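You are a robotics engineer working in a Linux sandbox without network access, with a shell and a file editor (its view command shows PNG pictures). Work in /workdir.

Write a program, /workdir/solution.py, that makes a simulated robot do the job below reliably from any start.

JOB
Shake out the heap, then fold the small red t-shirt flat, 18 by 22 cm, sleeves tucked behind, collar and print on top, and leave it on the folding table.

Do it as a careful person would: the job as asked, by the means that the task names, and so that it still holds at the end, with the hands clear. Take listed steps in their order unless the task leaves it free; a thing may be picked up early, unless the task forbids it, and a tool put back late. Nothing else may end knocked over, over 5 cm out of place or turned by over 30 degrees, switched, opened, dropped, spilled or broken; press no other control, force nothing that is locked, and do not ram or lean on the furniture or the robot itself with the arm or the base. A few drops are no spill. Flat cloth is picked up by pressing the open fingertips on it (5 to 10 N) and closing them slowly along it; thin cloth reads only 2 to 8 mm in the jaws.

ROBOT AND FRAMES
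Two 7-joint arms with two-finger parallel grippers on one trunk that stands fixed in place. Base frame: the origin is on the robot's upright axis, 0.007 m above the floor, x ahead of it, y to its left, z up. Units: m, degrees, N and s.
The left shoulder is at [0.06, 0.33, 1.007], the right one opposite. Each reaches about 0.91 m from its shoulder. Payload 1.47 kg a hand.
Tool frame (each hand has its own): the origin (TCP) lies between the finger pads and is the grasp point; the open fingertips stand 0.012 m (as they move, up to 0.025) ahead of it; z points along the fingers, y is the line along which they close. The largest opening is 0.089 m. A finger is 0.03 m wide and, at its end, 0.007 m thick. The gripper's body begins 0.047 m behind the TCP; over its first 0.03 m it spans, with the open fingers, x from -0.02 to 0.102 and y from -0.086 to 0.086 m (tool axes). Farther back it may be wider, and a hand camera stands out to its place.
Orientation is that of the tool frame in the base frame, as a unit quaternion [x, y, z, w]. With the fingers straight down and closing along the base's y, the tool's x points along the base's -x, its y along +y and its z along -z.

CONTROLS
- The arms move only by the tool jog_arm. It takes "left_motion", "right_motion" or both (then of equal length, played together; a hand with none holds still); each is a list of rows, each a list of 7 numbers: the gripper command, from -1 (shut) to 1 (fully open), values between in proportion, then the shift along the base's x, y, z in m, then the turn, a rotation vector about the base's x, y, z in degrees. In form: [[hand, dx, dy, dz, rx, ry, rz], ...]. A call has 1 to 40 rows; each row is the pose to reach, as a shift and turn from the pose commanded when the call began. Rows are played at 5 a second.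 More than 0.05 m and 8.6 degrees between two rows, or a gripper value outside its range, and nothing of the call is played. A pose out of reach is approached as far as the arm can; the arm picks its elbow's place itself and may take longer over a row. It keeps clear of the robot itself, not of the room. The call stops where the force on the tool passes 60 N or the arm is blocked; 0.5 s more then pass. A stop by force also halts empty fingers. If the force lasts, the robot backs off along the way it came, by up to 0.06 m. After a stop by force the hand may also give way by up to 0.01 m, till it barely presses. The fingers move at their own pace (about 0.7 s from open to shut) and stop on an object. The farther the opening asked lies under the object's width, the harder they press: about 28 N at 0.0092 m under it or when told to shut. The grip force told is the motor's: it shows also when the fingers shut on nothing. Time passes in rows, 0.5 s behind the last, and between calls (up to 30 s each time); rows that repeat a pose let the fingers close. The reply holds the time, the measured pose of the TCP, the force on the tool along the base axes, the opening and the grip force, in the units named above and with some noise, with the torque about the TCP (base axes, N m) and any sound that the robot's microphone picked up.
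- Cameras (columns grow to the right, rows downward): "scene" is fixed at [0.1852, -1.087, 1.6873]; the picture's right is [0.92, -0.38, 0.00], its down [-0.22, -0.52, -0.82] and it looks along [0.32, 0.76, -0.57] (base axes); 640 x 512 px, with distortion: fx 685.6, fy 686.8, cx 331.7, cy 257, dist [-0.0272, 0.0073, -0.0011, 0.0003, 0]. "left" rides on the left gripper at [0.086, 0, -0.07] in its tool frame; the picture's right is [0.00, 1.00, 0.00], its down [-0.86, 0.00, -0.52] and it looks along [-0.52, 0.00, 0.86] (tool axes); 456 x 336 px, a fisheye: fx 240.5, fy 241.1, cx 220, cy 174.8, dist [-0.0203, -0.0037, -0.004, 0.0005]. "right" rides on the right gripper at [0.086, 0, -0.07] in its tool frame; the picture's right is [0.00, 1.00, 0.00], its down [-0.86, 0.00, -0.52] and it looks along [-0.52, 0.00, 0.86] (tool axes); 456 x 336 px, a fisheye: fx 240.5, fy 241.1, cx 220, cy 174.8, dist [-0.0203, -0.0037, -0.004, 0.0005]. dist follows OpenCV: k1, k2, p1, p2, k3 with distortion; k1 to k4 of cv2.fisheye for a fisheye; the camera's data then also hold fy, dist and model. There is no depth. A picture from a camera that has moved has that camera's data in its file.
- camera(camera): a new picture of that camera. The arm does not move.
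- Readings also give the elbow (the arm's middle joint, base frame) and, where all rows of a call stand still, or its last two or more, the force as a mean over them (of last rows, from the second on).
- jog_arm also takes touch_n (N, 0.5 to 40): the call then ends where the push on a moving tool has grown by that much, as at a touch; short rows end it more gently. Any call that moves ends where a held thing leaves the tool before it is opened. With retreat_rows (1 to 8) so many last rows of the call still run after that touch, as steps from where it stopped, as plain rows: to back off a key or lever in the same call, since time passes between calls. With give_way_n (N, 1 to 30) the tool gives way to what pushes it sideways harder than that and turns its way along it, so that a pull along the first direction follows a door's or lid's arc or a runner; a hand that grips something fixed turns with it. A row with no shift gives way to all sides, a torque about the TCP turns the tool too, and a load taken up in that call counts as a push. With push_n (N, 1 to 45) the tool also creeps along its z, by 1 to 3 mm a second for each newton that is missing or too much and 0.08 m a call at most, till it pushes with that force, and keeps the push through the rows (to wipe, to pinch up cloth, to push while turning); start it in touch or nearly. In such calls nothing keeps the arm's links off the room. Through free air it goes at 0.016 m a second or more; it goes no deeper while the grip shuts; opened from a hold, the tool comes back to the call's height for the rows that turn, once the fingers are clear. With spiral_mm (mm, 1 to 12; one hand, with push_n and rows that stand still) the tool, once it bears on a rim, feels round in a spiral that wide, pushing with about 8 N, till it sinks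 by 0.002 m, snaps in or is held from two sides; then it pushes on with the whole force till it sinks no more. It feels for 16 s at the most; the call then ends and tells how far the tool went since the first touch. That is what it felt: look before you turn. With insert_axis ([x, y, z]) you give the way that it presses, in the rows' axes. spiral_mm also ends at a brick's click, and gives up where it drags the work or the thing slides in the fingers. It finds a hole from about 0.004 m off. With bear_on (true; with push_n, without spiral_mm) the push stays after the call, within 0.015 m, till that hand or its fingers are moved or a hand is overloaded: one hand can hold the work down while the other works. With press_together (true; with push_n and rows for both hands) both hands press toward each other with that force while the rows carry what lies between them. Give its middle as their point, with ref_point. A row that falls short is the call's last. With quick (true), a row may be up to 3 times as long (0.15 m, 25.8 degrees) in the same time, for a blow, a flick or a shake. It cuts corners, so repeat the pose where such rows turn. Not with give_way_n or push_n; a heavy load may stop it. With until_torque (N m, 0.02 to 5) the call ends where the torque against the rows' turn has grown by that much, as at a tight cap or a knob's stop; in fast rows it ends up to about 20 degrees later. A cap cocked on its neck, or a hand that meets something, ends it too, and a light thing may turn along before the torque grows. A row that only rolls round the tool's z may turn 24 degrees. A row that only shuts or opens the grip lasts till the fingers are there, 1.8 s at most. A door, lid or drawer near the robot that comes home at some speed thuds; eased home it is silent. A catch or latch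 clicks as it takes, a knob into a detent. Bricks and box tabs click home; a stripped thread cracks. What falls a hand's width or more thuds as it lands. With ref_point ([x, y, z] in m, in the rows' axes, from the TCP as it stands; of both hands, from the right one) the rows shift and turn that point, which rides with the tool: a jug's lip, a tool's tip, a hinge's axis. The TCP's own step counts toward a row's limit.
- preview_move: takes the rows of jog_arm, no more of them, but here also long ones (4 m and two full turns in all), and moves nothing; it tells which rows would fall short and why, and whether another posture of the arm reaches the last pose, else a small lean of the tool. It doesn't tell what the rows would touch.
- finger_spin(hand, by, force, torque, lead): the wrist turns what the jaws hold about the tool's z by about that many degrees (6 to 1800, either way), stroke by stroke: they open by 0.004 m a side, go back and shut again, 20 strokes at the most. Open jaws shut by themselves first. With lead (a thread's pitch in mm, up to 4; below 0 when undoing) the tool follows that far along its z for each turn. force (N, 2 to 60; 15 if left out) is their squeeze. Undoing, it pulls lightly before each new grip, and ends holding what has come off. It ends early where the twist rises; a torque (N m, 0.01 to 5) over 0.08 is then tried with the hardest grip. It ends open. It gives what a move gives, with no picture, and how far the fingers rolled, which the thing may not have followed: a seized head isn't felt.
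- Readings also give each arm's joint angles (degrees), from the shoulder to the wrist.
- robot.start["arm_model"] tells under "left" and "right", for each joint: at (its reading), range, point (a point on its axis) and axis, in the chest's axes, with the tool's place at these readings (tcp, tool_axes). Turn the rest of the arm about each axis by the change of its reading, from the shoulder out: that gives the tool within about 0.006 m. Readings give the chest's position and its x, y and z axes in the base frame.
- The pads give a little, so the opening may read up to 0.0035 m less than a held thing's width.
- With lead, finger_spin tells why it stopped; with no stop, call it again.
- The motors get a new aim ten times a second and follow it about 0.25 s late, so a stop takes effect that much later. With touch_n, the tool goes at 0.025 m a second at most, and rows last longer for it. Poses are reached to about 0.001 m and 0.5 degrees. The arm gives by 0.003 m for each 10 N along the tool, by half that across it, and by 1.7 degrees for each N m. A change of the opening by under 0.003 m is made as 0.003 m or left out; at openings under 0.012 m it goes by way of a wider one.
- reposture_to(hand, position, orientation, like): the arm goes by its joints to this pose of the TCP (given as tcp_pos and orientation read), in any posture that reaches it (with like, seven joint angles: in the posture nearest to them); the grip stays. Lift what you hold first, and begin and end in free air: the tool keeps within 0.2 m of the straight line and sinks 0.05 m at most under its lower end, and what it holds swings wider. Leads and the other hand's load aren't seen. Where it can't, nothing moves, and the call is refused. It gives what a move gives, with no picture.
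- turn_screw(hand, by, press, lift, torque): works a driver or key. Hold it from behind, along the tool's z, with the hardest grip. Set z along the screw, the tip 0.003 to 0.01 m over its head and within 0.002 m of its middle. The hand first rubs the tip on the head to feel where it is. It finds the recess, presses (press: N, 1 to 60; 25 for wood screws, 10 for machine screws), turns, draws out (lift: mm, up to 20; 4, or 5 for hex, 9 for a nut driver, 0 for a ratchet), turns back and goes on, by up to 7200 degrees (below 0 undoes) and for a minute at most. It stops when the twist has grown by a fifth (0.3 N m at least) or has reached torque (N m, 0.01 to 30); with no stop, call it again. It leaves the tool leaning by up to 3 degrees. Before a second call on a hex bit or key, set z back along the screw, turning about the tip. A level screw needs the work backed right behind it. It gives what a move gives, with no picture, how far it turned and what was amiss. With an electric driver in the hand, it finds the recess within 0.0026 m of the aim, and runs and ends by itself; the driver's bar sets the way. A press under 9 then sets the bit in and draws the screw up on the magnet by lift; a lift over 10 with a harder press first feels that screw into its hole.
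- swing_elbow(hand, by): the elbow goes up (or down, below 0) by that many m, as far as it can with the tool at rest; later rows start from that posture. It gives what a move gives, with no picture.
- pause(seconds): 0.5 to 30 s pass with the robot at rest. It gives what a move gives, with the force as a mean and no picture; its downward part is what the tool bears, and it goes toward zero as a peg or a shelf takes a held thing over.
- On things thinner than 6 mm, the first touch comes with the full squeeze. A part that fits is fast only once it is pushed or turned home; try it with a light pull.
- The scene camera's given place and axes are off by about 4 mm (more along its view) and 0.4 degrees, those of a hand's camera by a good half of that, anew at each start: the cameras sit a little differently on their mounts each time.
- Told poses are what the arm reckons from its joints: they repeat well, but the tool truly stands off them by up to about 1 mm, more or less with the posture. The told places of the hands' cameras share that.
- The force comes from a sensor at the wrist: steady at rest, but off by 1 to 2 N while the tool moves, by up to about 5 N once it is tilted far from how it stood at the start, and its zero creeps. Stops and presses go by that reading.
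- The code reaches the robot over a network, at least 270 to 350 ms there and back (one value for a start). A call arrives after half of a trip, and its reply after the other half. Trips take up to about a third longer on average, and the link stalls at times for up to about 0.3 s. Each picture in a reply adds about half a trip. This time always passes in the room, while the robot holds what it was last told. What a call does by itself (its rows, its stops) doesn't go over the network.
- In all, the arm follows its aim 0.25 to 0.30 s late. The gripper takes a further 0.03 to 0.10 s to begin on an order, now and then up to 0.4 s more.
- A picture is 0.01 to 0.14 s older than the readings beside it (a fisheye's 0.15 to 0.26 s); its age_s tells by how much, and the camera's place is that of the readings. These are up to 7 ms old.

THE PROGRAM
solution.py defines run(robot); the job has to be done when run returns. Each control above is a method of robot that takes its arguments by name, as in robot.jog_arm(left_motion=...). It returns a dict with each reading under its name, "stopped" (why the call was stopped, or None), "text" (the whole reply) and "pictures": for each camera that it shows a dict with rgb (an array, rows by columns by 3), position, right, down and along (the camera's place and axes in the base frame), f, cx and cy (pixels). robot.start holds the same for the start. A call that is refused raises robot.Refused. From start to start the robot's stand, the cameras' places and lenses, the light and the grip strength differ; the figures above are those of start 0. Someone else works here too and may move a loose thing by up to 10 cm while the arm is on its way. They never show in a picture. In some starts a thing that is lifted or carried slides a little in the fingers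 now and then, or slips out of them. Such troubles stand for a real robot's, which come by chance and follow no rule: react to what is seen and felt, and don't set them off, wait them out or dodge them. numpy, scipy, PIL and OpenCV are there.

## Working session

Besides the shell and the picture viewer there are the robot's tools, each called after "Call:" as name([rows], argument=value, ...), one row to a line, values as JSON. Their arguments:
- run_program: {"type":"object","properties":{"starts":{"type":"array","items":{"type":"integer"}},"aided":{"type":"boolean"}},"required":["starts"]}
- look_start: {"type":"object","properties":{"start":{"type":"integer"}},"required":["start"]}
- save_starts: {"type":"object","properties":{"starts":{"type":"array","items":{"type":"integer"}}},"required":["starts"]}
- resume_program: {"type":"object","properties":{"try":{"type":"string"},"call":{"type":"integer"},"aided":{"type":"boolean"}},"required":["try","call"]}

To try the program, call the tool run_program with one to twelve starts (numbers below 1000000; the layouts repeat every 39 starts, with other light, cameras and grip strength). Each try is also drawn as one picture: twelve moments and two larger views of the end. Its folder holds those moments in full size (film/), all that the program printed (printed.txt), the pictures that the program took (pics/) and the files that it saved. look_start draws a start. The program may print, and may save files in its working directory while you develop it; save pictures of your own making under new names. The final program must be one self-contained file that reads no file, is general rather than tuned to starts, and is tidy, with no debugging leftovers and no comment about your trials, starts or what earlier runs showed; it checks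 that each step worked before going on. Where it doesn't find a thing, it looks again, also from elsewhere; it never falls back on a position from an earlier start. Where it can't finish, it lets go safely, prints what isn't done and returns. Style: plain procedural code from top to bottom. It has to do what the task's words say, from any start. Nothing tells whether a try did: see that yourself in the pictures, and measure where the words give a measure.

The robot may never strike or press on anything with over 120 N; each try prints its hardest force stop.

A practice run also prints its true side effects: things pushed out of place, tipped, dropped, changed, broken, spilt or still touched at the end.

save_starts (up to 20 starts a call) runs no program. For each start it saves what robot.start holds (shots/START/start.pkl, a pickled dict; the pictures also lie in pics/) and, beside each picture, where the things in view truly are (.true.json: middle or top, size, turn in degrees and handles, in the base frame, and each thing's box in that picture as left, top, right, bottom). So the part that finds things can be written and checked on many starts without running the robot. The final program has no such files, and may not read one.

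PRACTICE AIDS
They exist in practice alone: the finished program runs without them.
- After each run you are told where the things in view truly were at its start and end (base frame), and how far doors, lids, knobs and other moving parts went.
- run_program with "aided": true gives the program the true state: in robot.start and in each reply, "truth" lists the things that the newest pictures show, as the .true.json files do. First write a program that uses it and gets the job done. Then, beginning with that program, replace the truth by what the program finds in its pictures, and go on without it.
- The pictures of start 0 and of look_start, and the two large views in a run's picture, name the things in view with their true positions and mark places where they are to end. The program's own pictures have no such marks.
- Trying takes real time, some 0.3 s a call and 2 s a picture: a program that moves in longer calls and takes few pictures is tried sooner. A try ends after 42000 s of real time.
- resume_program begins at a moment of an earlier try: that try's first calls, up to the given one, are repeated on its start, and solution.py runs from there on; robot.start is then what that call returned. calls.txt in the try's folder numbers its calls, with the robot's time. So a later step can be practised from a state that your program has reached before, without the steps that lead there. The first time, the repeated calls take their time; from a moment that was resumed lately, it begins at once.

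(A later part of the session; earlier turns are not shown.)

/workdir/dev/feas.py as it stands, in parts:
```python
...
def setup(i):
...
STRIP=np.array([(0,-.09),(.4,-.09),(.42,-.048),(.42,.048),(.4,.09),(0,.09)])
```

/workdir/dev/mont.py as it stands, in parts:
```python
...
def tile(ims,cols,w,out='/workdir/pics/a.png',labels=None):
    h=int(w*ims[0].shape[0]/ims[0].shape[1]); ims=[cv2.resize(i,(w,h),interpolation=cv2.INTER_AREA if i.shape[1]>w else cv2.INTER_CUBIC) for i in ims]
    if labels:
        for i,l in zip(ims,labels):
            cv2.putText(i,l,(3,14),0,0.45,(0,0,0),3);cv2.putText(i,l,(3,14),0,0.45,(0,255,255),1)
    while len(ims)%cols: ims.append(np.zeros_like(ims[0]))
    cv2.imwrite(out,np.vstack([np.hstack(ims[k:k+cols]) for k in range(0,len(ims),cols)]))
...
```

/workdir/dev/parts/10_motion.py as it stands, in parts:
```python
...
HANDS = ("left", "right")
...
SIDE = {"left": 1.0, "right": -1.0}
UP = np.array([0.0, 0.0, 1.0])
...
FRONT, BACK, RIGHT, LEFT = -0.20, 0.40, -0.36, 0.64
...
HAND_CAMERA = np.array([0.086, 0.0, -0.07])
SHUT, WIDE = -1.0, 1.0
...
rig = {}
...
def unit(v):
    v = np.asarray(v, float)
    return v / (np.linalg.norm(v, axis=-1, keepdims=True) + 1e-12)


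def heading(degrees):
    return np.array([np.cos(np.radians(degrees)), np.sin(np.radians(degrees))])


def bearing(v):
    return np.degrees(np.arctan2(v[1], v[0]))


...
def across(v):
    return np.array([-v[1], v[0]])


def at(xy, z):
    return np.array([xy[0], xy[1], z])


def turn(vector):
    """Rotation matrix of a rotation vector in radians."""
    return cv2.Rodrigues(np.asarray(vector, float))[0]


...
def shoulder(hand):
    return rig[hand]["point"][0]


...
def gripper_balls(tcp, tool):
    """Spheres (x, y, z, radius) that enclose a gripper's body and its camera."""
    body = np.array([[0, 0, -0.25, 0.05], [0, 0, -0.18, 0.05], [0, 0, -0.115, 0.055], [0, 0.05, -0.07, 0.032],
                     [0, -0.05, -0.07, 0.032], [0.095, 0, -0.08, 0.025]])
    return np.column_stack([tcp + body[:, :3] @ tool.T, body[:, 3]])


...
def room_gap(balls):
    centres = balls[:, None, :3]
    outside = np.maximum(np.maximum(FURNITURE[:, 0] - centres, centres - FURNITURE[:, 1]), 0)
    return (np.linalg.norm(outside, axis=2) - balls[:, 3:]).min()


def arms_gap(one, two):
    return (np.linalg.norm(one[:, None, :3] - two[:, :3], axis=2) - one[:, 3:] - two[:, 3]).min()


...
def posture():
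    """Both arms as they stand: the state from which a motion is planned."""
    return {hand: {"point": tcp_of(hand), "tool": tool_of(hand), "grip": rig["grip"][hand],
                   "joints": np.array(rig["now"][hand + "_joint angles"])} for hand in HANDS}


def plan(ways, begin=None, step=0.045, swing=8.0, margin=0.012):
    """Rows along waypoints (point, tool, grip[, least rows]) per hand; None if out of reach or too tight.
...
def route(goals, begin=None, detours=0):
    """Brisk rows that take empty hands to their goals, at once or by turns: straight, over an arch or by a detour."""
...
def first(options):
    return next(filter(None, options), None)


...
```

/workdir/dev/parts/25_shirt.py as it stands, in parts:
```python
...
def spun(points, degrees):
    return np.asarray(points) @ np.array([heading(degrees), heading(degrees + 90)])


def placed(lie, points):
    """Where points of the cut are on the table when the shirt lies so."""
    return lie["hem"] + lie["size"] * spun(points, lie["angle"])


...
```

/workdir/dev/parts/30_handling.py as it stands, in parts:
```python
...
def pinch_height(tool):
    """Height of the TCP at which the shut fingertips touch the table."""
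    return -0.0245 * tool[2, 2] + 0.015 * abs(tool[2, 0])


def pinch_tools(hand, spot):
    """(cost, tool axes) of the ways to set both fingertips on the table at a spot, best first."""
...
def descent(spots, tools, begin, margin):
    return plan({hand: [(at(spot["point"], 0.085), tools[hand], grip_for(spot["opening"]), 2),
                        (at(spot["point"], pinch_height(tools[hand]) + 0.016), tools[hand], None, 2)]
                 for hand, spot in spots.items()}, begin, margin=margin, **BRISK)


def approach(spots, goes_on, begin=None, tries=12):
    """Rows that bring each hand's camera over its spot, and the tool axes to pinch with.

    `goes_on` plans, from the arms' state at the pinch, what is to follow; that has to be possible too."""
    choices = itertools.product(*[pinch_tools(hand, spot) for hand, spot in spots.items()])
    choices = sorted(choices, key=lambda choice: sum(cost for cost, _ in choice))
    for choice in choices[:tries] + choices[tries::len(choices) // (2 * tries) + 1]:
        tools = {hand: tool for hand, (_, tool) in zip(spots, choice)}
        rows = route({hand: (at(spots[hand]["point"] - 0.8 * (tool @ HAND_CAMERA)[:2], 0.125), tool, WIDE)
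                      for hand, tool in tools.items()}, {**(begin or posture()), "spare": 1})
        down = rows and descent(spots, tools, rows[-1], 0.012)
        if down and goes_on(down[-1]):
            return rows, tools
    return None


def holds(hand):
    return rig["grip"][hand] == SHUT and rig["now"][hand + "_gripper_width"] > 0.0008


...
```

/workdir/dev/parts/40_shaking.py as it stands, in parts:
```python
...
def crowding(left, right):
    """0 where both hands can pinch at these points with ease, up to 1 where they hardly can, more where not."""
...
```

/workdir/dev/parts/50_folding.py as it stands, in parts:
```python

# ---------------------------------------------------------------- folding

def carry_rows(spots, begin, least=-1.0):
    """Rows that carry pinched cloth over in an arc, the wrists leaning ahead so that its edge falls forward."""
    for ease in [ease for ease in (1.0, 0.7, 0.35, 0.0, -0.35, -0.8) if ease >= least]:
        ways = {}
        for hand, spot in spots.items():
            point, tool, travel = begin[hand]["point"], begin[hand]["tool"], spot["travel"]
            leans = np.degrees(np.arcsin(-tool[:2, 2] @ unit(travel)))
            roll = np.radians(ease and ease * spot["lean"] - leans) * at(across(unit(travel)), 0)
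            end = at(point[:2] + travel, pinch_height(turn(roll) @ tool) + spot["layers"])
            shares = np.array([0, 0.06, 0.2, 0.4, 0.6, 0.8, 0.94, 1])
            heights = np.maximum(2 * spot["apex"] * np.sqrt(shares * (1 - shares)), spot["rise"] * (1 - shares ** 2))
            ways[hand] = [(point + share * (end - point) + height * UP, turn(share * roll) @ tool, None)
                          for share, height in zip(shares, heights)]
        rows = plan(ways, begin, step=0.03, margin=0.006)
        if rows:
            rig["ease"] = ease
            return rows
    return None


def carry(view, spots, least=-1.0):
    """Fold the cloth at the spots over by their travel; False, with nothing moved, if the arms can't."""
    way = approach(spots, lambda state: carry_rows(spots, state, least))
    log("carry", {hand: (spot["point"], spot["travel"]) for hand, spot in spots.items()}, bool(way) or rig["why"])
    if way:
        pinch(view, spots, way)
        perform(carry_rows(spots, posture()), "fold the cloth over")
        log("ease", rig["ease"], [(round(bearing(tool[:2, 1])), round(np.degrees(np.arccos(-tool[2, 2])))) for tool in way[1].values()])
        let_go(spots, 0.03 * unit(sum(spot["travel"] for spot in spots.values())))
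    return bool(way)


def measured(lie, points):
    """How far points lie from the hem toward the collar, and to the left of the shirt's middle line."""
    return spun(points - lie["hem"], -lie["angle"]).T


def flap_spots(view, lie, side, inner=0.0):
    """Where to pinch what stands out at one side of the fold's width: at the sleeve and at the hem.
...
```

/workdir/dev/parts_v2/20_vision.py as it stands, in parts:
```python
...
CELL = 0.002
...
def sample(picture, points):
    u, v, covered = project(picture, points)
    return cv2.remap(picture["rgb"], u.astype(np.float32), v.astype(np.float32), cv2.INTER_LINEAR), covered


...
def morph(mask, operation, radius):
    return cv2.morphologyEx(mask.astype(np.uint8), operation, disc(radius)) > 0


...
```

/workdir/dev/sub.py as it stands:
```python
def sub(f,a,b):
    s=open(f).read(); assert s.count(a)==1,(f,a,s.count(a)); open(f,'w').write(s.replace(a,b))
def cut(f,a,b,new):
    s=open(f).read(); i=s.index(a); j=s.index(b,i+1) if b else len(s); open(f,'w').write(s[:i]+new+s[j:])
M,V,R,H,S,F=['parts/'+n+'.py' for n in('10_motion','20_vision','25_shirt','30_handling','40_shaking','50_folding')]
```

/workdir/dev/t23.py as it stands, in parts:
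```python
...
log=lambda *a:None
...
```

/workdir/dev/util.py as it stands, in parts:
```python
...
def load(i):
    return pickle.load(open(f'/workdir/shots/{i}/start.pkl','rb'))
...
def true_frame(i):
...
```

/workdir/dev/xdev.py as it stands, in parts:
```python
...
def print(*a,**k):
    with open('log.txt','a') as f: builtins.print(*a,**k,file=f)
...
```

```bash
cd /workdir/dev; cat mont.py; cat > t36.py <<'E'
from feas import *
ims=[];lab=[];seen=[]
X,Y=np.meshgrid(np.arange(0.5,-0.45,-0.005),np.arange(0.75,-0.65,-0.005),indexing='ij')
for i in range(39):
    R,o=true_frame(i); s=load(i); e=(s['pictures']['scene']['position']-o)@R; T=[(s[h+'_tcp_pos']-o)@R for h in HANDS]
    print(i,round(bearing(R[:2,0])),(-o@R).round(2),e.round(2),T[0].round(2),T[1].round(2),round(s['pictures']['scene']['f']))
    if i in map(int,sys.argv[1:]):
        for c in('scene','left','right'):
            rgb,ok=sample(s['pictures'][c],np.dstack([X,Y,0*X])@R.T+o); rgb[~ok]=0; ims.append(rgb[...,::-1].copy()); lab.append(f'{i}{c}')
tile(ims,6,280,labels=lab)
E
python3 t36.py 0 1 2 3 4 5 7 8 10 11 13 20
```

```text
"""mont.py cols width files... -> pics/a.png"""
import sys
from util import *
def tile(ims,cols,w,out='/workdir/pics/a.png',labels=None):
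    h=int(w*ims[0].shape[0]/ims[0].shape[1]); ims=[cv2.resize(i,(w,h),interpolation=cv2.INTER_AREA if i.shape[1]>w else cv2.INTER_CUBIC) for i in ims]
    if labels:
        for i,l in zip(ims,labels):
            cv2.putText(i,l,(3,14),0,0.45,(0,0,0),3);cv2.putText(i,l,(3,14),0,0.45,(0,255,255),1)
    while len(ims)%cols: ims.append(np.zeros_like(ims[0]))
    cv2.imwrite(out,np.vstack([np.hstack(ims[k:k+cols]) for k in range(0,len(ims),cols)]))
def rd(f): return np.ascontiguousarray(pickle.load(open(f,'rb'))['pic']['rgb'][:,:,::-1]) if f.endswith('pkl') else cv2.imread(f)
if __name__=='__main__':
    fs=sys.argv[3:]; tile([rd(f) for f in fs],int(sys.argv[1]),int(sys.argv[2]),labels=[f.split('start')[-1] for f in fs])
0 -1 [-0.63  0.11 -0.85] [-0.43 -0.98  0.84] [-0.25  0.19  0.28] [-0.28 -0.07  0.32] 686
1 -3 [-0.62  0.11 -0.85] [0.07 0.5  0.89] [-0.24  0.22  0.27] [-0.2  -0.18  0.24] 686
2 -49 [-0.7  -0.14 -0.85] [0.16 0.5  0.89] [-0.46  0.07  0.29] [-0.06 -0.21  0.29] 670
3 52 [-0.65  0.11 -0.84] [ 0.01 -0.52  0.9 ] [-0.01  0.08  0.25] [-0.39 -0.18  0.28] 539
4 -4 [-0.62  0.12 -0.85] [ 0.15 -0.73  1.14] [-0.17  0.22  0.31] [-0.26 -0.17  0.3 ] 686
5 40 [-0.65  0.13 -0.86] [ 0.2  -0.46  0.88] [-0.07  0.21  0.26] [-0.35 -0.12  0.25] 686
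6 49 [-0.66  0.1  -0.86] [-0.27 -0.63  0.82] [-0.03  0.15  0.32] [-0.43 -0.13  0.29] 623
7 -39 [-0.65  0.1  -0.86] [ 0.07 -0.73  0.66] [-0.36  0.25  0.32] [-0.16  0.    0.32] 588
8 -5 [-0.65  0.12 -0.86] [-0.26 -0.75  0.6 ] [-0.34  0.18  0.31] [-0.25 -0.11  0.26] 657
9 -7 [-0.66  0.11 -0.86] [-0.2  -0.77  0.59] [-0.27  0.19  0.21] [-0.26 -0.13  0.25] 676
10 44 [-0.65  0.1  -0.86] [-0.24 -0.53  0.87] [-0.01  0.16  0.23] [-0.31 -0.21  0.25] 682
11 -49 [-0.67 -0.22 -0.84] [0.08 0.51 0.88] [-0.36  0.12  0.25] [-0.04 -0.18  0.33] 667
12 0 [-0.63  0.14 -0.86] [0.27 0.46 0.84] [-0.24  0.21  0.3 ] [-0.22 -0.12  0.31] 686
13 48 [-0.65  0.11 -0.86] [-0.07 -0.62  0.83] [-0.19  0.11  0.33] [-0.41 -0.1   0.32] 590
14 -6 [-0.65  0.11 -0.85] [ 0.18 -0.57  0.8 ] [-0.27  0.2   0.24] [-0.19 -0.24  0.27] 515
15 2 [-0.63  0.1  -0.86] [ 0.11 -0.52  0.87] [-0.25  0.19  0.24] [-0.29 -0.1   0.27] 528
16 52 [-0.63  0.14 -0.85] [ 0.06 -1.08  0.76] [-0.02  0.16  0.33] [-0.34 -0.22  0.24] 686
17 -49 [-0.69 -0.21 -0.86] [ 0.   -0.72  0.73] [-0.45  0.    0.3 ] [-0.15 -0.24  0.32] 625
18 49 [-0.64  0.13 -0.86] [-0.18 -0.61  0.81] [-0.    0.19  0.28] [-0.35 -0.13  0.25] 679
19 -5 [-0.63  0.11 -0.86] [ 0.04 -0.7   0.7 ] [-0.25  0.23  0.29] [-0.23 -0.12  0.24] 610
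20 -43 [-0.62  0.11 -0.86] [-0.05 -0.75  0.64] [-0.31  0.34  0.21] [-0.04  0.06  0.31] 630
21 -1 [-0.63  0.12 -0.85] [0.04 0.49 0.9 ] [-0.27  0.26  0.33] [-0.23 -0.11  0.26] 686
22 47 [-0.63  0.12 -0.86] [ 0.04 -0.67  0.74] [-0.03  0.22  0.29] [-0.35 -0.15  0.27] 557
23 47 [-0.64  0.11 -0.86] [-0.36 -1.03  0.85] [-0.02  0.14  0.33] [-0.4  -0.11  0.33] 686
24 50 [-0.62  0.11 -0.85] [ 0.02 -0.5   0.9 ] [-0.09  0.13  0.32] [-0.36 -0.18  0.27] 530
25 1 [-0.64  0.12 -0.86] [-0.07 -0.74  0.67] [-0.25  0.2   0.28] [-0.24 -0.12  0.24] 647
26 -4 [-0.63  0.12 -0.85] [0.22 0.45 0.87] [-0.25  0.22  0.25] [-0.17 -0.1   0.25] 686
27 48 [-0.65  0.12 -0.84] [ 0.23 -0.55  0.8 ] [-0.08  0.15  0.32] [-0.38 -0.16  0.28] 686
28 -5 [-0.63  0.11 -0.85] [ 0.2  -0.62  0.74] [-0.25  0.21  0.29] [-0.26 -0.16  0.3 ] 686
29 -43 [-0.64  0.11 -0.84] [-0.33 -0.73  0.61] [-0.33  0.34  0.26] [-0.01 -0.02  0.25] 640
30 -2 [-0.64  0.14 -0.86] [-0.4 -0.7  0.6] [-0.25  0.22  0.29] [-0.34 -0.11  0.33] 647
31 47 [-0.64  0.13 -0.86] [-0.16 -0.79  0.61] [-0.01  0.24  0.26] [-0.4  -0.08  0.33] 627
32 47 [-0.64  0.11 -0.86] [-0.02 -0.74  0.68] [-0.08  0.15  0.33] [-0.39 -0.08  0.31] 577
33 49 [-0.62  0.1  -0.85] [ 0.09 -0.82  1.1 ] [-0.06  0.11  0.31] [-0.39 -0.12  0.3 ] 686
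34 0 [-0.63  0.1  -0.86] [ 0.21 -0.6   0.76] [-0.25  0.2   0.29] [-0.24 -0.13  0.24] 686
35 -3 [-0.63  0.13 -0.85] [ 0.15 -0.47  0.89] [-0.25  0.22  0.32] [-0.3  -0.07  0.3 ] 466
36 51 [-0.62  0.12 -0.85] [-0.03 -0.66  0.77] [0.03 0.09 0.28] [-0.37 -0.09  0.29] 614
37 1 [-0.63  0.11 -0.85] [-0.   -0.69  0.73] [-0.25  0.23  0.32] [-0.23 -0.19  0.25] 630
38 -3 [-0.63  0.13 -0.85] [ 0.08 -0.68  0.72] [-0.24  0.17  0.3 ] [-0.23 -0.2   0.31] 572
```

View /workdir/pics/a.png

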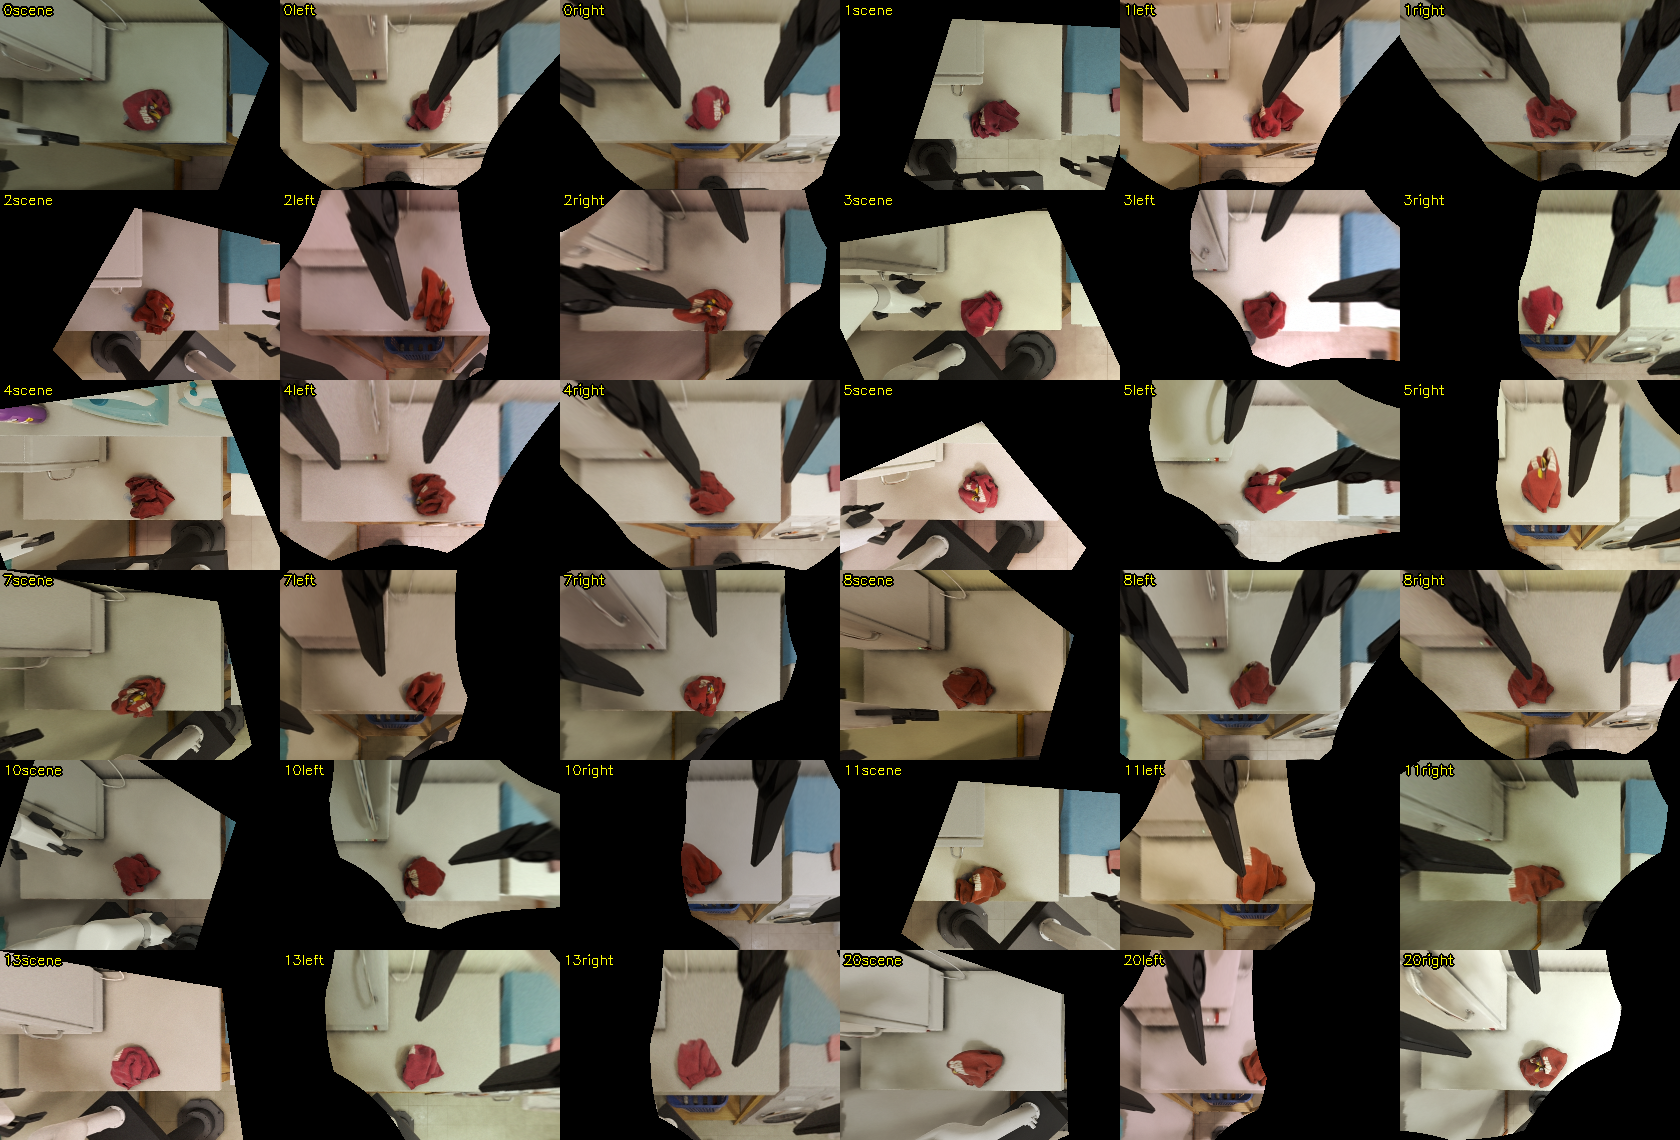

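```bash
cd /workdir/dev; cat > parts/22_table.py <<'E'


# ---------------------------------------------------------------- finding the table

def level_view(picture, middle, half, z):
    """A square of the base frame's level plane at height z: its points, their tones, and which are in view."""
    steps = np.arange(-half, half, 2 * CELL)
    points = np.stack(np.meshgrid(middle[0] + steps, middle[1] + steps, indexing="ij"), -1)
    rgb, seen = sample(picture, np.dstack([points, np.full(points.shape[:2], z)]))
    return points, np.log(cv2.GaussianBlur(rgb.astype(np.float32), (0, 0), 0.8) + 6), seen


def heap_place(pictures, z):
    """Where the cameras agree on red cloth, in the base frame; None if they see none."""
    votes = 0
    for picture in pictures:
        points, tone, seen = level_view(picture, (0.6, 0.0), 0.5, z)
        tone -= np.median(tone[seen], axis=0) if seen.any() else 0
        red, yellow = tone[..., 0] - tone[..., 1], tone[..., 1] - tone[..., 2]
        votes = votes + cv2.GaussianBlur((seen & (red > 0.5) & (red > yellow + 0.3)).astype(np.float32), (0, 0), 15)
    return points.reshape(-1, 2)[votes.argmax()] if votes.max() > 0.4 else None


def top_rim(picture, heap, z):
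    """The rim of the plain surface round the heap: rays to it per metre of drop, and its outward normals."""
    points, tone, seen = level_view(picture, heap, 0.6, z)
    slope = np.sqrt(np.mean(np.square(np.gradient(tone, axis=(0, 1))).sum(0), axis=-1))
    plain = morph(seen & (slope < 0.02), cv2.MORPH_OPEN, 0.006)
    close = plain & (np.linalg.norm(points - heap, axis=-1) < 0.3)
    if close.sum() < 300:
        return np.empty((0, 2)), np.empty((0, 2))
    labels = ndimage.label(plain)[0]
    light = close & (tone[..., 1] > np.percentile(tone[close][:, 1], 80) - 0.3)
    off = tone - np.median(tone[light], axis=0)
    alike = close & (np.abs(off[..., 1]) < 0.15) & (np.ptp(off, axis=-1) < 0.06)
    top = np.isin(labels, np.flatnonzero(np.bincount(labels[alike]) > 150))
    uphill = np.stack(np.gradient(cv2.GaussianBlur(top.astype(np.float32), (0, 0), 3)), -1)
    rim = top & ~ndimage.binary_erosion(top) & morph(seen, cv2.MORPH_ERODE, 0.01)
    rim[[0, -1]] = rim[:, [0, -1]] = False
    normals, steps = -unit(uphill[rim]), np.arange(0, 4.1, 0.25)
    probes = np.argwhere(rim)[:, None] + steps[:, None] * normals[:, None]
    weights = ndimage.map_coordinates(slope, probes.T, order=1).T ** 4 + 1e-12
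    edge = points[rim] + 2 * CELL * normals * (weights @ steps / weights.sum(1))[:, None]
    return (edge - picture["position"][:2]) / (picture["position"][2] - z), normals


def edge_votes(pictures, rims, heap, way, heights, span):
    """For each height: the support for a straight edge that faces `way`, and its distance from the heap."""
    bins, votes = np.arange(*span, 0.004), 0
    for picture, (rays, normals) in zip(pictures, rims):
        eye, slants = picture["position"], rays[normals @ way > 0.97] @ way
        counts = [np.histogram((eye[:2] - heap) @ way + slants * (eye[2] - z), bins)[0] for z in heights]
        votes = votes + np.sqrt(ndimage.gaussian_filter1d(np.square(counts, dtype=float), 2.0, axis=1)) ** 0.7
    return votes.max(1), bins[votes.argmax(1)] + 0.002


def locate_table(pictures):
    """The table's turn and origin from its front and right edges, as several cameras see them; None if unclear."""
    heights = np.arange(0.76, 0.95, 0.01)
    heap = heap_place(pictures, heights.mean() + 0.03)
    if heap is None:
        return None
    rims, guesses = [top_rim(picture, heap, heights.mean()) for picture in pictures], []
    for yaw in range(-80, 81):
        front, right = [edge_votes(pictures, rims, heap, heading(yaw + angle), heights, span)
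                        for angle, span in ((180, (-0.03, 0.35)), (-90, (0.08, 0.65)))]
        guesses += [(votes, yaw, *rest) for votes, *rest in zip(front[0] * right[0], front[1], right[1], heights)]
    guess = np.array(max(guesses)[1:])
    for slack in (0.015, 0.008, 0.005, 0.005):
        slopes, misses, weights = [], [], []
        for (picture, (rays, normals)), edge in itertools.product(zip(pictures, rims), (0, 1)):
            way, eye = heading(guess[0] + 180 + 90 * edge), picture["position"]
            rays = rays[normals @ way > 0.95]
            points = eye[:2] + rays * (eye[2] - guess[3]) - heap
            miss, coarse = points @ way - guess[1 + edge], 1 if picture.get("model") == "fisheye" else 2.5
            weight = np.exp(-(miss / slack / coarse) ** 2 / 2)
            slopes += [np.column_stack([-np.radians(points @ across(way)), np.tile(np.eye(2)[edge], (len(rays), 1)),
                                        rays @ way])]
            misses, weights = misses + [miss], weights + [weight / (weight.sum() + 30) / coarse ** 2]
        support = min(sum(map(np.sum, weights[edge::2])) for edge in (0, 1))
        slopes = np.vstack(slopes)
        weighted = slopes.T * np.concatenate(weights)
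        guess += np.linalg.solve(weighted @ slopes + 1e-9 * np.eye(4), weighted @ np.concatenate(misses))
    yaw, front, right, z = guess
    return (yaw, at(heap - spun([front + FRONT, right + RIGHT], yaw), z)) if support > 0.1 else None
E
cat > t37.py <<'E'
from feas import *
import time
E=[]
for i in range(39):
    R,o=true_frame(i); s=load(i); t=time.time(); r=locate_table(list(s['pictures'].values()))
    if r is None: print(i,None); continue
    E.append([r[0]-bearing(R[:2,0]),*(1000*(r[1]-o)@R)]); print(i,np.round(E[-1],1),round(time.time()-t,1),end=' | ')
E=np.array(E); print('\n',E.mean(0).round(1),E.std(0).round(1),abs(E).max(0).round(1))
E
python3 t37.py
```

```text
0 [  0.1  -5.1   5.4 -11.2] 0.4 | 1 [ 0.2 -6.7  4.9 -3.3] 0.4 | 2 [-0.1 -2.4 11.   0.1] 0.4 | 3 [-0.2 -5.2  7.6 -4.1] 0.4 | 4 [ -0.1  -5.6   2.1 -11.3] 0.4 | 5 [ -0.3  -4.3   4.8 -10.2] 0.4 | 6 [ 0.4 -5.1 10.3 -4.4] 0.4 | 7 [-0.8 -2.7  7.3 -5.7] 0.4 | 8 [-0.2 -2.9  4.7 -4.7] 0.4 | 9 [ 0.3 -8.8 12.6 -2.6] 0.4 | 10 [-0.4 -2.7  0.4 -8. ] 0.4 | 11 [-0.3 -2.  10.7  0. ] 0.4 | 12 [-0.2 -3.6  7.8 -4.7] 0.4 | 13 [-0.3 -6.4 11.2 -2.9] 0.4 | 14 [ 0.4 -7.   9.4  3. ] 0.4 | 15 [-0.  -8.7  9.5 -2. ] 0.4 | 16 [ -0.2  -4.2   9.2 -10.5] 0.4 | 17 [-0.8  2.8  9.6  0.4] 0.4 | 18 [-0.6 -3.4  7.8 -4.5] 0.4 | 19 [-0.5 -7.4  1.3 -2.3] 0.4 | 20 [-0.8 -0.8  8.5 -2.2] 0.4 | 21 [ -0.5  -3.  -12.5 -23.8] 0.4 | 22 [-0.1 -3.4  9.  -2.9] 0.4 | 23 [ 0.2 -2.8  4.9 -4.8] 0.4 | 24 [ -0.3  -5.2  -2.2 -16. ] 0.4 | 25 [-0.3 -8.6  7.6 -5.2] 0.4 | 26 [ -0.2  -4.1  -4.  -16.7] 0.4 | 27 [ 0.  -4.3  3.2 -3.1] 0.4 | 28 [-0.6 -6.6 10.6 -0.7] 0.4 | 29 [-0.3 -3.   8.5 -5. ] 0.4 | 30 [-0.6 -7.5  5.7 -2.8] 0.4 | 31 [-1.1 -6.9 14.2  3.1] 0.4 | 32 [-1.3 -2.3  8.3 -3.7] 0.4 | 33 [-0.7  1.2  2.8 -6.4] 0.4 | 34 [ 0.3 -5.6  6.  -3. ] 0.4 | 35 [ 0.  -7.7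  3.9 -3.4] 0.4 | 36 [-0.7 -4.6  4.1 -8.4] 0.4 | 37 [-0.5 -6.2  5.4 -2. ] 0.4 | 38 [ 0.1 -6.8  3.9 -9.7] 0.4 | 
 [-0.3 -4.6  6.  -5.3] [0.4 2.5 4.9 5.3] [ 1.3  8.8 14.2 23.8]
```

```bash
cd /workdir/dev; cut -c1-200 ../runs/017_start10/log.txt; ls ../runs/017_start10 ../runs/017_start10/film | tr '\n' ' '; python3 mont.py 4 420 $(ls ../runs/017_start10/s00[3-9]*) $(ls ../runs/017_start10/film/* | tail -7)
```

```text
   variant 10 {nd:0.006 ap:0.090 cl:0}
  reposture left [-18.6, 1.4, 45.7, 60.1, -25.1, 109.0, 60.6] [ 14.   1.  12.  60. -24. 108.  60.] 7.8
    -> [-18.3, 1.7, 45.9, 59.9, -25.4, 109.2, 60.8] 10.4 None
== s001 10s 0.18
   lie 0.134 False down 60.913 1.000 area 0.024
20s/219 pinch l[-0.067, -0.038, 0.033]w4.0
32s/557 let_go l[-0.069, -0.279, 0.166]w27.7
  reposture left [0.6, 0.2, 25.1, 61.2, -23.4, 107.6, 60.2] [ 14.   1.  12.  60. -24. 108.  60.] 33.5
    -> [1.1, 1.1, 25.5, 60.3, -24.5, 108.7, 60.6] 34.9 None
== s003 35s 0.36
   lie 0.214 False up 88.580 1.001 area 0.051
   side 1 [17, 4, 2, 1, 8, 31] 1.348
   side -1 [190, 170, 161, 106, 72, 146] None
   pair -1.194 [-0.033, 0.053] [-0.057, -0.286] None
50s/916 pinch l[-0.038, 0.049, 0.029]w3.6 r[-0.062, -0.284, 0.036]w6.1
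54s/1061 stretch l[-0.111, 0.128, 0.425]w3.2 r[-0.112, -0.246, 0.423]w5.8
58s/1147 stretch l[-0.111, 0.134, 0.424]w3.2 r[-0.112, -0.246, 0.432]w5.8
   laid 0.380 [0.15, 0.0] ([-0.16, -0.11] 0.000)
67s/1358 let_go l[-0.178, 0.077, 0.159]w28.4 r[-0.179, -0.304, 0.151]w28.1
  reposture left [-1.8, 1.2, 28.5, 60.0, -24.6, 108.9, 60.5] [ 14.   1.  12.  60. -24. 108.  60.] 69.3
    -> [-1.9, 1.2, 28.4, 60.3, -24.5, 108.7, 60.5] 70.7 None
== s007 71s 0.31
GONE
../runs/017_start10: calls.txt film film.png jogs.pk log.txt pics printed.txt s001_top_left.pkl s002_near_left.pkl s003_top_left.pkl s004_near_left.pkl s005_near_right.pkl s006_scene_scene.pkl s007_top_left.pkl solution.py  ../runs/017_start10/film: 00_0s.png 01_5s.png 02_10s.png 03_20s.png 04_25s.png 05_32s.png 06_50s.png 07_56s.png 08_62s.png 09_62s.png 10_69s.png 11_71s.png 
```

View /workdir/pics/a.png

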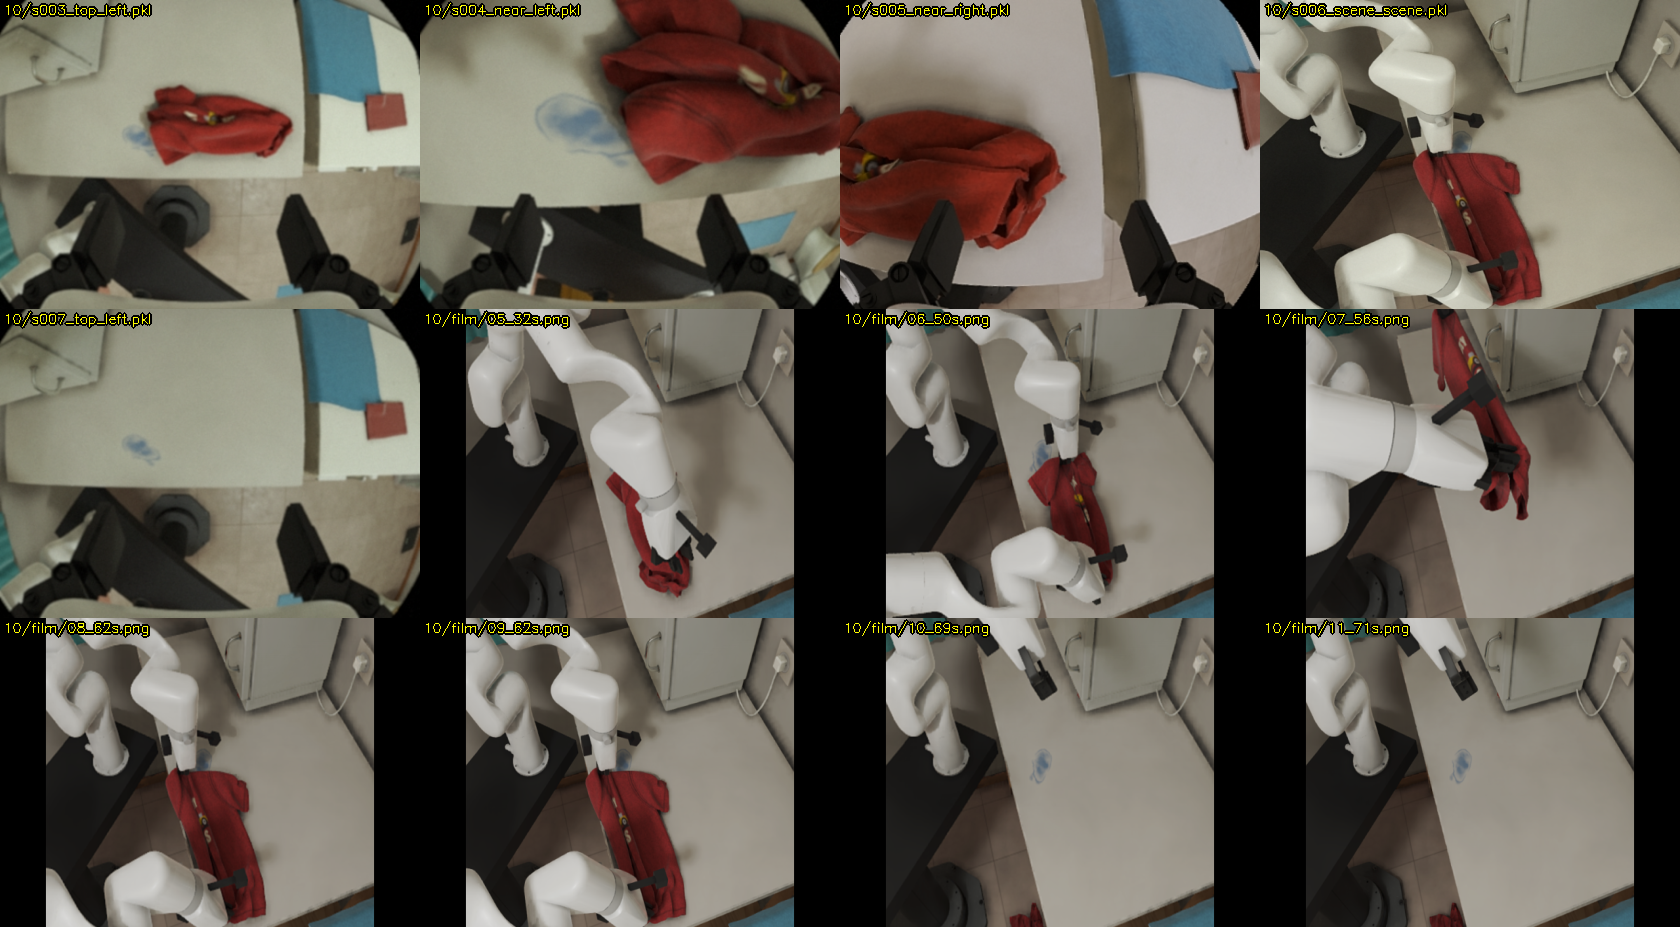

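```bash
cd /workdir/dev; cp -r parts parts_v3; python3 - <<'E'
from sub import *
cut(H,'def approach(','def holds(','''def hands_clear(spots, tools):
    balls = [gripper_balls(at(spots[hand]["point"], 0.03), tool) for hand, tool in tools.items()]
    return len(balls) < 2 or arms_gap(*balls) > 0.022


def approach(spots, goes_on, begin=None, tries=10):
    """Rows that bring each hand's camera over its spot, and the tool axes to pinch with.

    `goes_on` plans, from the arms' state at the pinch, what is to follow; that has to be possible too."""
    choices = itertools.product(*[pinch_tools(hand, spot) for hand, spot in spots.items()])
    choices = [{hand: tool for hand, (_, tool) in zip(spots, choice)}
               for choice in sorted(choices, key=lambda choice: sum(cost for cost, _ in choice))]
    choices = [tools for tools in choices if hands_clear(spots, tools)]
    for tools in choices[:tries] + choices[tries::len(choices) // (2 * tries) + 1]:
        rows = first(route({hand: (at(spots[hand]["point"] - share * (tool @ HAND_CAMERA)[:2], 0.125), tool, WIDE)
                            for hand, tool in tools.items()}, {**(begin or posture()), "spare": 1})
                     for share in (0.8, 0.0))
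        down = rows and descent(spots, tools, rows[-1], 0.012)
        if down and goes_on(down[-1]):
            return rows, tools
    return None


''')
open(F,'w').write('''

# ---------------------------------------------------------------- folding

FINGER = 0.02


def fold_rows(spots, begin, least=-1.0):
    """Rows that carry pinched cloth over in an arc, the wrists leaning ahead so that its edge falls forward."""
    shares = np.array([0, 0.06, 0.2, 0.4, 0.6, 0.8, 0.94, 1])
    for ease in [ease for ease in (1.0, 0.5, 0.0, -0.4, -0.9) if ease >= least]:
        ways = {}
        for hand, spot in spots.items():
            point, tool, travel = begin[hand]["point"], begin[hand]["tool"], spot["travel"]
            leans = np.degrees(np.arcsin(-tool[:2, 2] @ unit(travel)))
            roll = np.radians(ease and 45 * ease - leans) * at(across(unit(travel)), 0)
            last = turn(roll) @ tool
            end = at(point[:2] + travel + FINGER * (tool - last)[:2, 2], pinch_height(last) + 0.014)
            heights = np.maximum(2 * spot["apex"] * np.sqrt(shares * (1 - shares)), spot["rise"] * (1 - shares ** 2))
            ways[hand] = [(point + share * (end - point) + height * UP, turn(share * roll) @ tool, None)
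                          for share, height in zip(shares, heights)]
        rows = plan(ways, begin, step=0.03, margin=0.006)
        if rows:
            rig["ease"] = ease
            return rows
    return None


def measured(lie, points):
    """How far points lie from the hem toward the collar, and to the left of the shirt's middle line."""
    return spun(points - lie["hem"], -lie["angle"]).T


def halving_spots(shoulders, travel, rise):
    """Spots for both hands at the strip's shoulders. Lifting them by `rise` draws the hem nearer, for a shorter way."""
    travel = travel - unit(travel) * np.interp(rise, [0.01, 0.15, 0.19, 0.233], [0, 0.07, 0.105, 0.15])
    pair = min(shoulders, shoulders[::-1], key=lambda pair: crowding(*pair) + crowding(*pair + travel))
    return {hand: {"point": point, "closing": bearing(travel), "leeway": 90, "opening": 0.035, "travel": travel,
                   "rise": rise, "apex": 0.12} for hand, point in zip(HANDS, pair)}
''')
E
cat > t33.py <<'E'
from feas import *
import time
for i in map(int,sys.argv[1:]):
    setup(i); s=SIDE[rig['far']]; t=time.time(); out=[]
    Y=np.arange(-0.16,0.17,0.04)
    for ang in(-75,-50,-25,45,60,75,90,105,120,135):
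        row=[]
        for yc in Y:
            a=-s*ang; lie=dict(angle=a,size=1,hem=np.zeros(2)); P=placed(lie,STRIP); lie['hem']=np.array([-0.18-P[:,0].min(),yc-placed(lie,[0.21,0])[1]]); r='-'
            P=placed(lie,STRIP)
            if P[:,1].min()<RIGHT or ((P[:,0]>0.06)&(P[:,1]>0.195)).any(): row.append(' '); continue
            for rise,c in((0.01,'G'),(0.19,'o')):
                sp=halving_spots(placed(lie,[(0.395,0.075),(0.395,-0.075)]),-0.34*heading(a),rise)
                if max(np.linalg.norm(x['point']+k*x['travel']-shoulder(h)[:2]) for h,x in sp.items() for k in(0,1))<0.89 and approach(sp,lambda st:fold_rows(sp,st,0),tries=5): r=c; break
            row.append(r)
        out.append(f"{ang:4d} {''.join(row)}")
    open(f'/tmp/scan{i}','w').write('\n'.join([f"{i:2d} {rig['yaw']:4.0f} {time.time()-t:5.0f}s"]+out)+'\n')
E
export OMP_NUM_THREADS=1 OPENBLAS_NUM_THREADS=1; rm -f /tmp/scan*; echo 0 9 15 3 5 7 20 2 11 29 | timeout 570 xargs -n1 -P2 python3 t33.py; paste -d'|' /tmp/scan*
```

```text
 0   -1    41s|11  -49    37s|15    2    47s| 2  -49    32s|20  -43    42s|29  -43    31s| 3   52    54s| 5   40    56s| 7  -39    37s| 9   -7    34s
 -75  GGGG    | -75  oGGG    | -75  GGGG    | -75  oooG    | -75  ----    | -75  ----    | -75  GGGooo--| -75  GGGooo--| -75  -o-o    | -75  GGGG    
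 -50  GGG     | -50  ---     | -50  GGG     | -50  ---     | -50  ---     | -50  ---     | -50  --------| -50  --------| -50  ---     | -50  GGG     
 -25 --G--    | -25 -----    | -25 GGG--    | -25 -----    | -25 -----    | -25 -----    | -25 ---------| -25 ---------| -25 -----    | -25 -----    
  45 ---------|  45 ---------|  45 ---------|  45 ---------|  45 ---------|  45 ---------|  45  ---     |  45  ---     |  45 ---------|  45 ---------
  60  ----Go--|  60  --------|  60  ----G---|  60  --------|  60  --------|  60  --------|  60  ---     |  60  ---     |  60  --------|  60  --------
  75  --GoG---|  75  ---oo---|  75  -GG-o---|  75  --------|  75  --------|  75  --------|  75  GG--    |  75  GGGG    |  75  --------|  75  ---o----
  90  GGG-o---|  90  GGGGooo-|  90  GG-o----|  90  ---Gooo-|  90  --------|  90  --------|  90  GGGGG---|  90  GGGGG---|  90  --------|  90  -GGGo---
 105  GGGG    | 105  GGGo    | 105  GGGG    | 105  -GGG    | 105  ----    | 105  ----    | 105  GGGG----| 105  GGG-----| 105  ----    | 105  GGGo    
 120  GGGoG   | 120  ooooo   | 120  GGGGo   | 120  ooooo   | 120  -----   | 120  -----   | 120  oooG----| 120  GGGG----| 120  -----   | 120  GGGGo   
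 135 GGGG     | 135 ----     | 135 GGGG     | 135 ----     | 135 ----     | 135 ----     | 135  oo------| 135  oooo----| 135 ----     | 135 GGGo     
```

```bash
cd /workdir/dev; cat > t38.py <<'E'
from feas import *
import collections,dv
for i in(20,7):
  setup(i); print(shoulder('left').round(2),shoulder('right').round(2))
  for a,yc,x0 in((-90,0.06,-.18),(-90,0.12,-.18),(-90,0.2,-.18),(90,0.0,-.18),(90,0.08,-.18),(90,0.16,-.18),(75,0,-.18)):
    lie=dict(angle=a,size=1,hem=np.zeros(2)); P=placed(lie,STRIP); lie['hem']=np.array([x0-P[:,0].min(),yc-placed(lie,[0.21,0])[1]])
    sp=halving_spots(placed(lie,[(0.395,0.075),(0.395,-0.075)]),-0.34*heading(a),0.01)
    C=collections.Counter()
    def go(st):
        r=fold_rows(sp,st,-1); C['ok' if r else str(rig['why'][:-1])+str(rig['why'][-1].round(1))]+=1
    approach(sp,go,tries=15)
    print(i,a,yc,{h:(s['point'].round(2).tolist(),len(pinch_tools(h,s)),bool(approach({h:s},lambda st:fold_rows({h:s},st)))) for h,s in sp.items()},C.most_common(4),rig['why'][:-1])
E
python3 t38.py
```

```text
[-0.8   0.39  0.15] [-0.36 -0.09  0.15]
20 -90 0.06 {'left': ([-0.16, -0.12], 16, False), 'right': ([-0.01, -0.12], 125, True)} [] ('right', 'room')
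20 -90 0.12 {'left': ([-0.16, -0.07], 28, True), 'right': ([-0.01, -0.07], 116, False)} [("('right', 'room')[-0.   0.2  0.1]", 1)] ('right', 'reach')
20 -90 0.2 {'left': ([-0.16, 0.02], 41, True), 'right': ([-0.01, 0.02], 115, False)} [("('right', 'room')[-0.   0.2  0.2]", 5), ("('right', 'room')[-0.   0.1  0.2]", 2)] ('right', 'reach')
20 90 0.0 {'left': ([-0.16, 0.19], 89, True), 'right': ([-0.01, 0.19], 41, True)} [("('arms',)[-0.   0.1  0.1]", 5), ("('arms',)[-0.  -0.1  0.1]", 3), ("('arms',)[-0.  -0.   0.2]", 3), ("('arms',)[-0.   0.   0.2]", 2)] ('right', 'reach')
20 90 0.08 {'left': ([-0.16, 0.26], 96, True), 'right': ([-0.01, 0.26], 18, False)} [] ('right', 'reach')
20 90 0.16 {'left': ([-0.16, 0.34], 97, True), 'right': ([-0.01, 0.34], 42, False)} [] ('right', 'room')
20 75 0 {'left': ([-0.06, 0.2], 32, False), 'right': ([0.08, 0.16], 22, True)} [("('arms',)[ 0.  -0.1  0.1]", 13), ("('arms',)[ 0.  -0.   0.2]", 3)] ('right', 'room')
[-0.81  0.4   0.15] [-0.39 -0.12  0.15]
7 -90 0.06 {'left': ([-0.16, -0.12], 15, True), 'right': ([-0.01, -0.12], 123, True)} [("('arms',)[-0.   0.1  0.2]", 1)] ('right', 'room')
7 -90 0.12 {'left': ([-0.16, -0.07], 25, True), 'right': ([-0.01, -0.07], 133, False)} [("('arms',)[-0.   0.   0.1]", 2), ("('arms',)[-0.   0.1  0.2]", 1)] ('right', 'reach')
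7 -90 0.2 {'left': ([-0.16, 0.02], 37, True), 'right': ([-0.01, 0.02], 122, False)} [("('right', 'room')[-0.   0.2  0.2]", 16), ("('right', 'room')[-0.   0.1  0.2]", 2), ("('arms',)[-0.   0.2  0.2]", 2), ("('right', 'room')[-0.   0.1  0.1]", 1)] ('right', 'reach')
7 90 0.0 {'left': ([-0.16, 0.19], 86, True), 'right': ([-0.01, 0.19], 41, True)} [("('arms',)[-0.  -0.1  0.1]", 8), ("('arms',)[-0.   0.1  0.1]", 5), ("('arms',)[-0.   0.1  0.2]", 3), ("('arms',)[-0.  -0.   0.2]", 3)] ('right', 'reach')
7 90 0.08 {'left': ([-0.16, 0.26], 95, True), 'right': ([-0.01, 0.26], 18, False)} [] ('right', 'reach')
7 90 0.16 {'left': ([-0.16, 0.34], 95, True), 'right': ([-0.01, 0.34], 41, False)} [("('right', 'room')[-0.   0.3  0.1]", 2), ("('right', 'room')[-0.   0.2  0.2]", 1), ("('left', 'reach')[-0.2  0.3  0.1]", 1)] ('right', 'room')
7 75 0 {'left': ([-0.06, 0.2], 30, True), 'right': ([0.08, 0.16], 22, True)} [("('arms',)[ 0.  -0.1  0.1]", 17), ("('arms',)[ 0.  -0.   0.2]", 4), ('ok', 4), ("('arms',)[0.1 0.1 0.1]", 3)] ('right', 'reach')
```

```bash
cd /workdir/dev; python3 - <<'E'
from sub import *
cut(F,'def fold_rows','def measured','''def fold_way(spot, point, tool, lean, splay):
    """Waypoints that carry a pinch over in an arc. The wrist leans ahead, so that the cloth's edge falls forward."""
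    way, shares = unit(spot["travel"]), np.array([0, 0.06, 0.2, 0.4, 0.6, 0.8, 0.94, 1])
    ahead = 0 if lean is None else np.radians(lean) - np.arcsin(-tool[:2, 2] @ way)
    roll = at(ahead * across(way) + np.radians(splay) * way, 0)
    last = turn(roll) @ tool
    end = at(point[:2] + spot["travel"] + FINGER * (tool - last)[:2, 2], pinch_height(last) + 0.014)
    heights = np.maximum(2 * spot["apex"] * np.sqrt(shares * (1 - shares)), spot["rise"] * (1 - shares ** 2))
    return [(point + share * (end - point) + height * UP, turn(share * roll) @ tool, None)
            for share, height in zip(shares, heights)]


def roomy(ways):
    """A quick first check, on the grippers alone, that these waypoints leave room."""
    steps = zip(*[[gripper_balls(point, tool) for point, tool, _ in way[::-2]] for way in ways.values()])
    return all(room_gap(np.vstack(balls)) > 0.004 and (len(balls) < 2 or arms_gap(*balls) > 0.004) for balls in steps)


def fold_rows(spots, begin, leans=(45, 22, None, -20, -40)):
    for lean, splay in itertools.product(leans, (0, 25, -25, 50, -50)):
        ways = {hand: fold_way(spot, begin[hand]["point"], begin[hand]["tool"], lean, splay * (hand == rig["near"]))
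                for hand, spot in spots.items()}
        rows = roomy(ways) and plan(ways, begin, step=0.03, margin=0.006)
        if rows:
            rig["ease"] = lean, splay
            return rows
    return None


''')
E
sed -i 's/fold_rows(sp,st,0),tries=5/fold_rows(sp,st,(30,None)),tries=8/; s/for ang in(.*):/for ang in(-105,-90,-75,-60,75,90,105,120):/' t33.py
export OMP_NUM_THREADS=1 OPENBLAS_NUM_THREADS=1; rm -f /tmp/scan*; echo 7 20 29 2 | timeout 570 xargs -n1 -P2 python3 t33.py; paste -d'|' /tmp/scan*
```

```text
 2  -49    67s|20  -43   126s|29  -43   103s| 7  -39   106s
-105  oooGG---|-105  --------|-105  --------|-105  --oo----
 -90  GGGGGo--| -90  -o------| -90  --------| -90  --oG----
 -75  oooG    | -75  ----    | -75  --oo    | -75  -ooo    
 -60  ---     | -60  ---     | -60  ---     | -60  ---     
  75  --------|  75  --------|  75  --------|  75  --------
  90  -GGGGGoo|  90  --------|  90  --------|  90  -------o
 105  G-GG    | 105  ----    | 105  ----    | 105  ----    
 120  -oooo   | 120  -----   | 120  -----   | 120  ----o   
```

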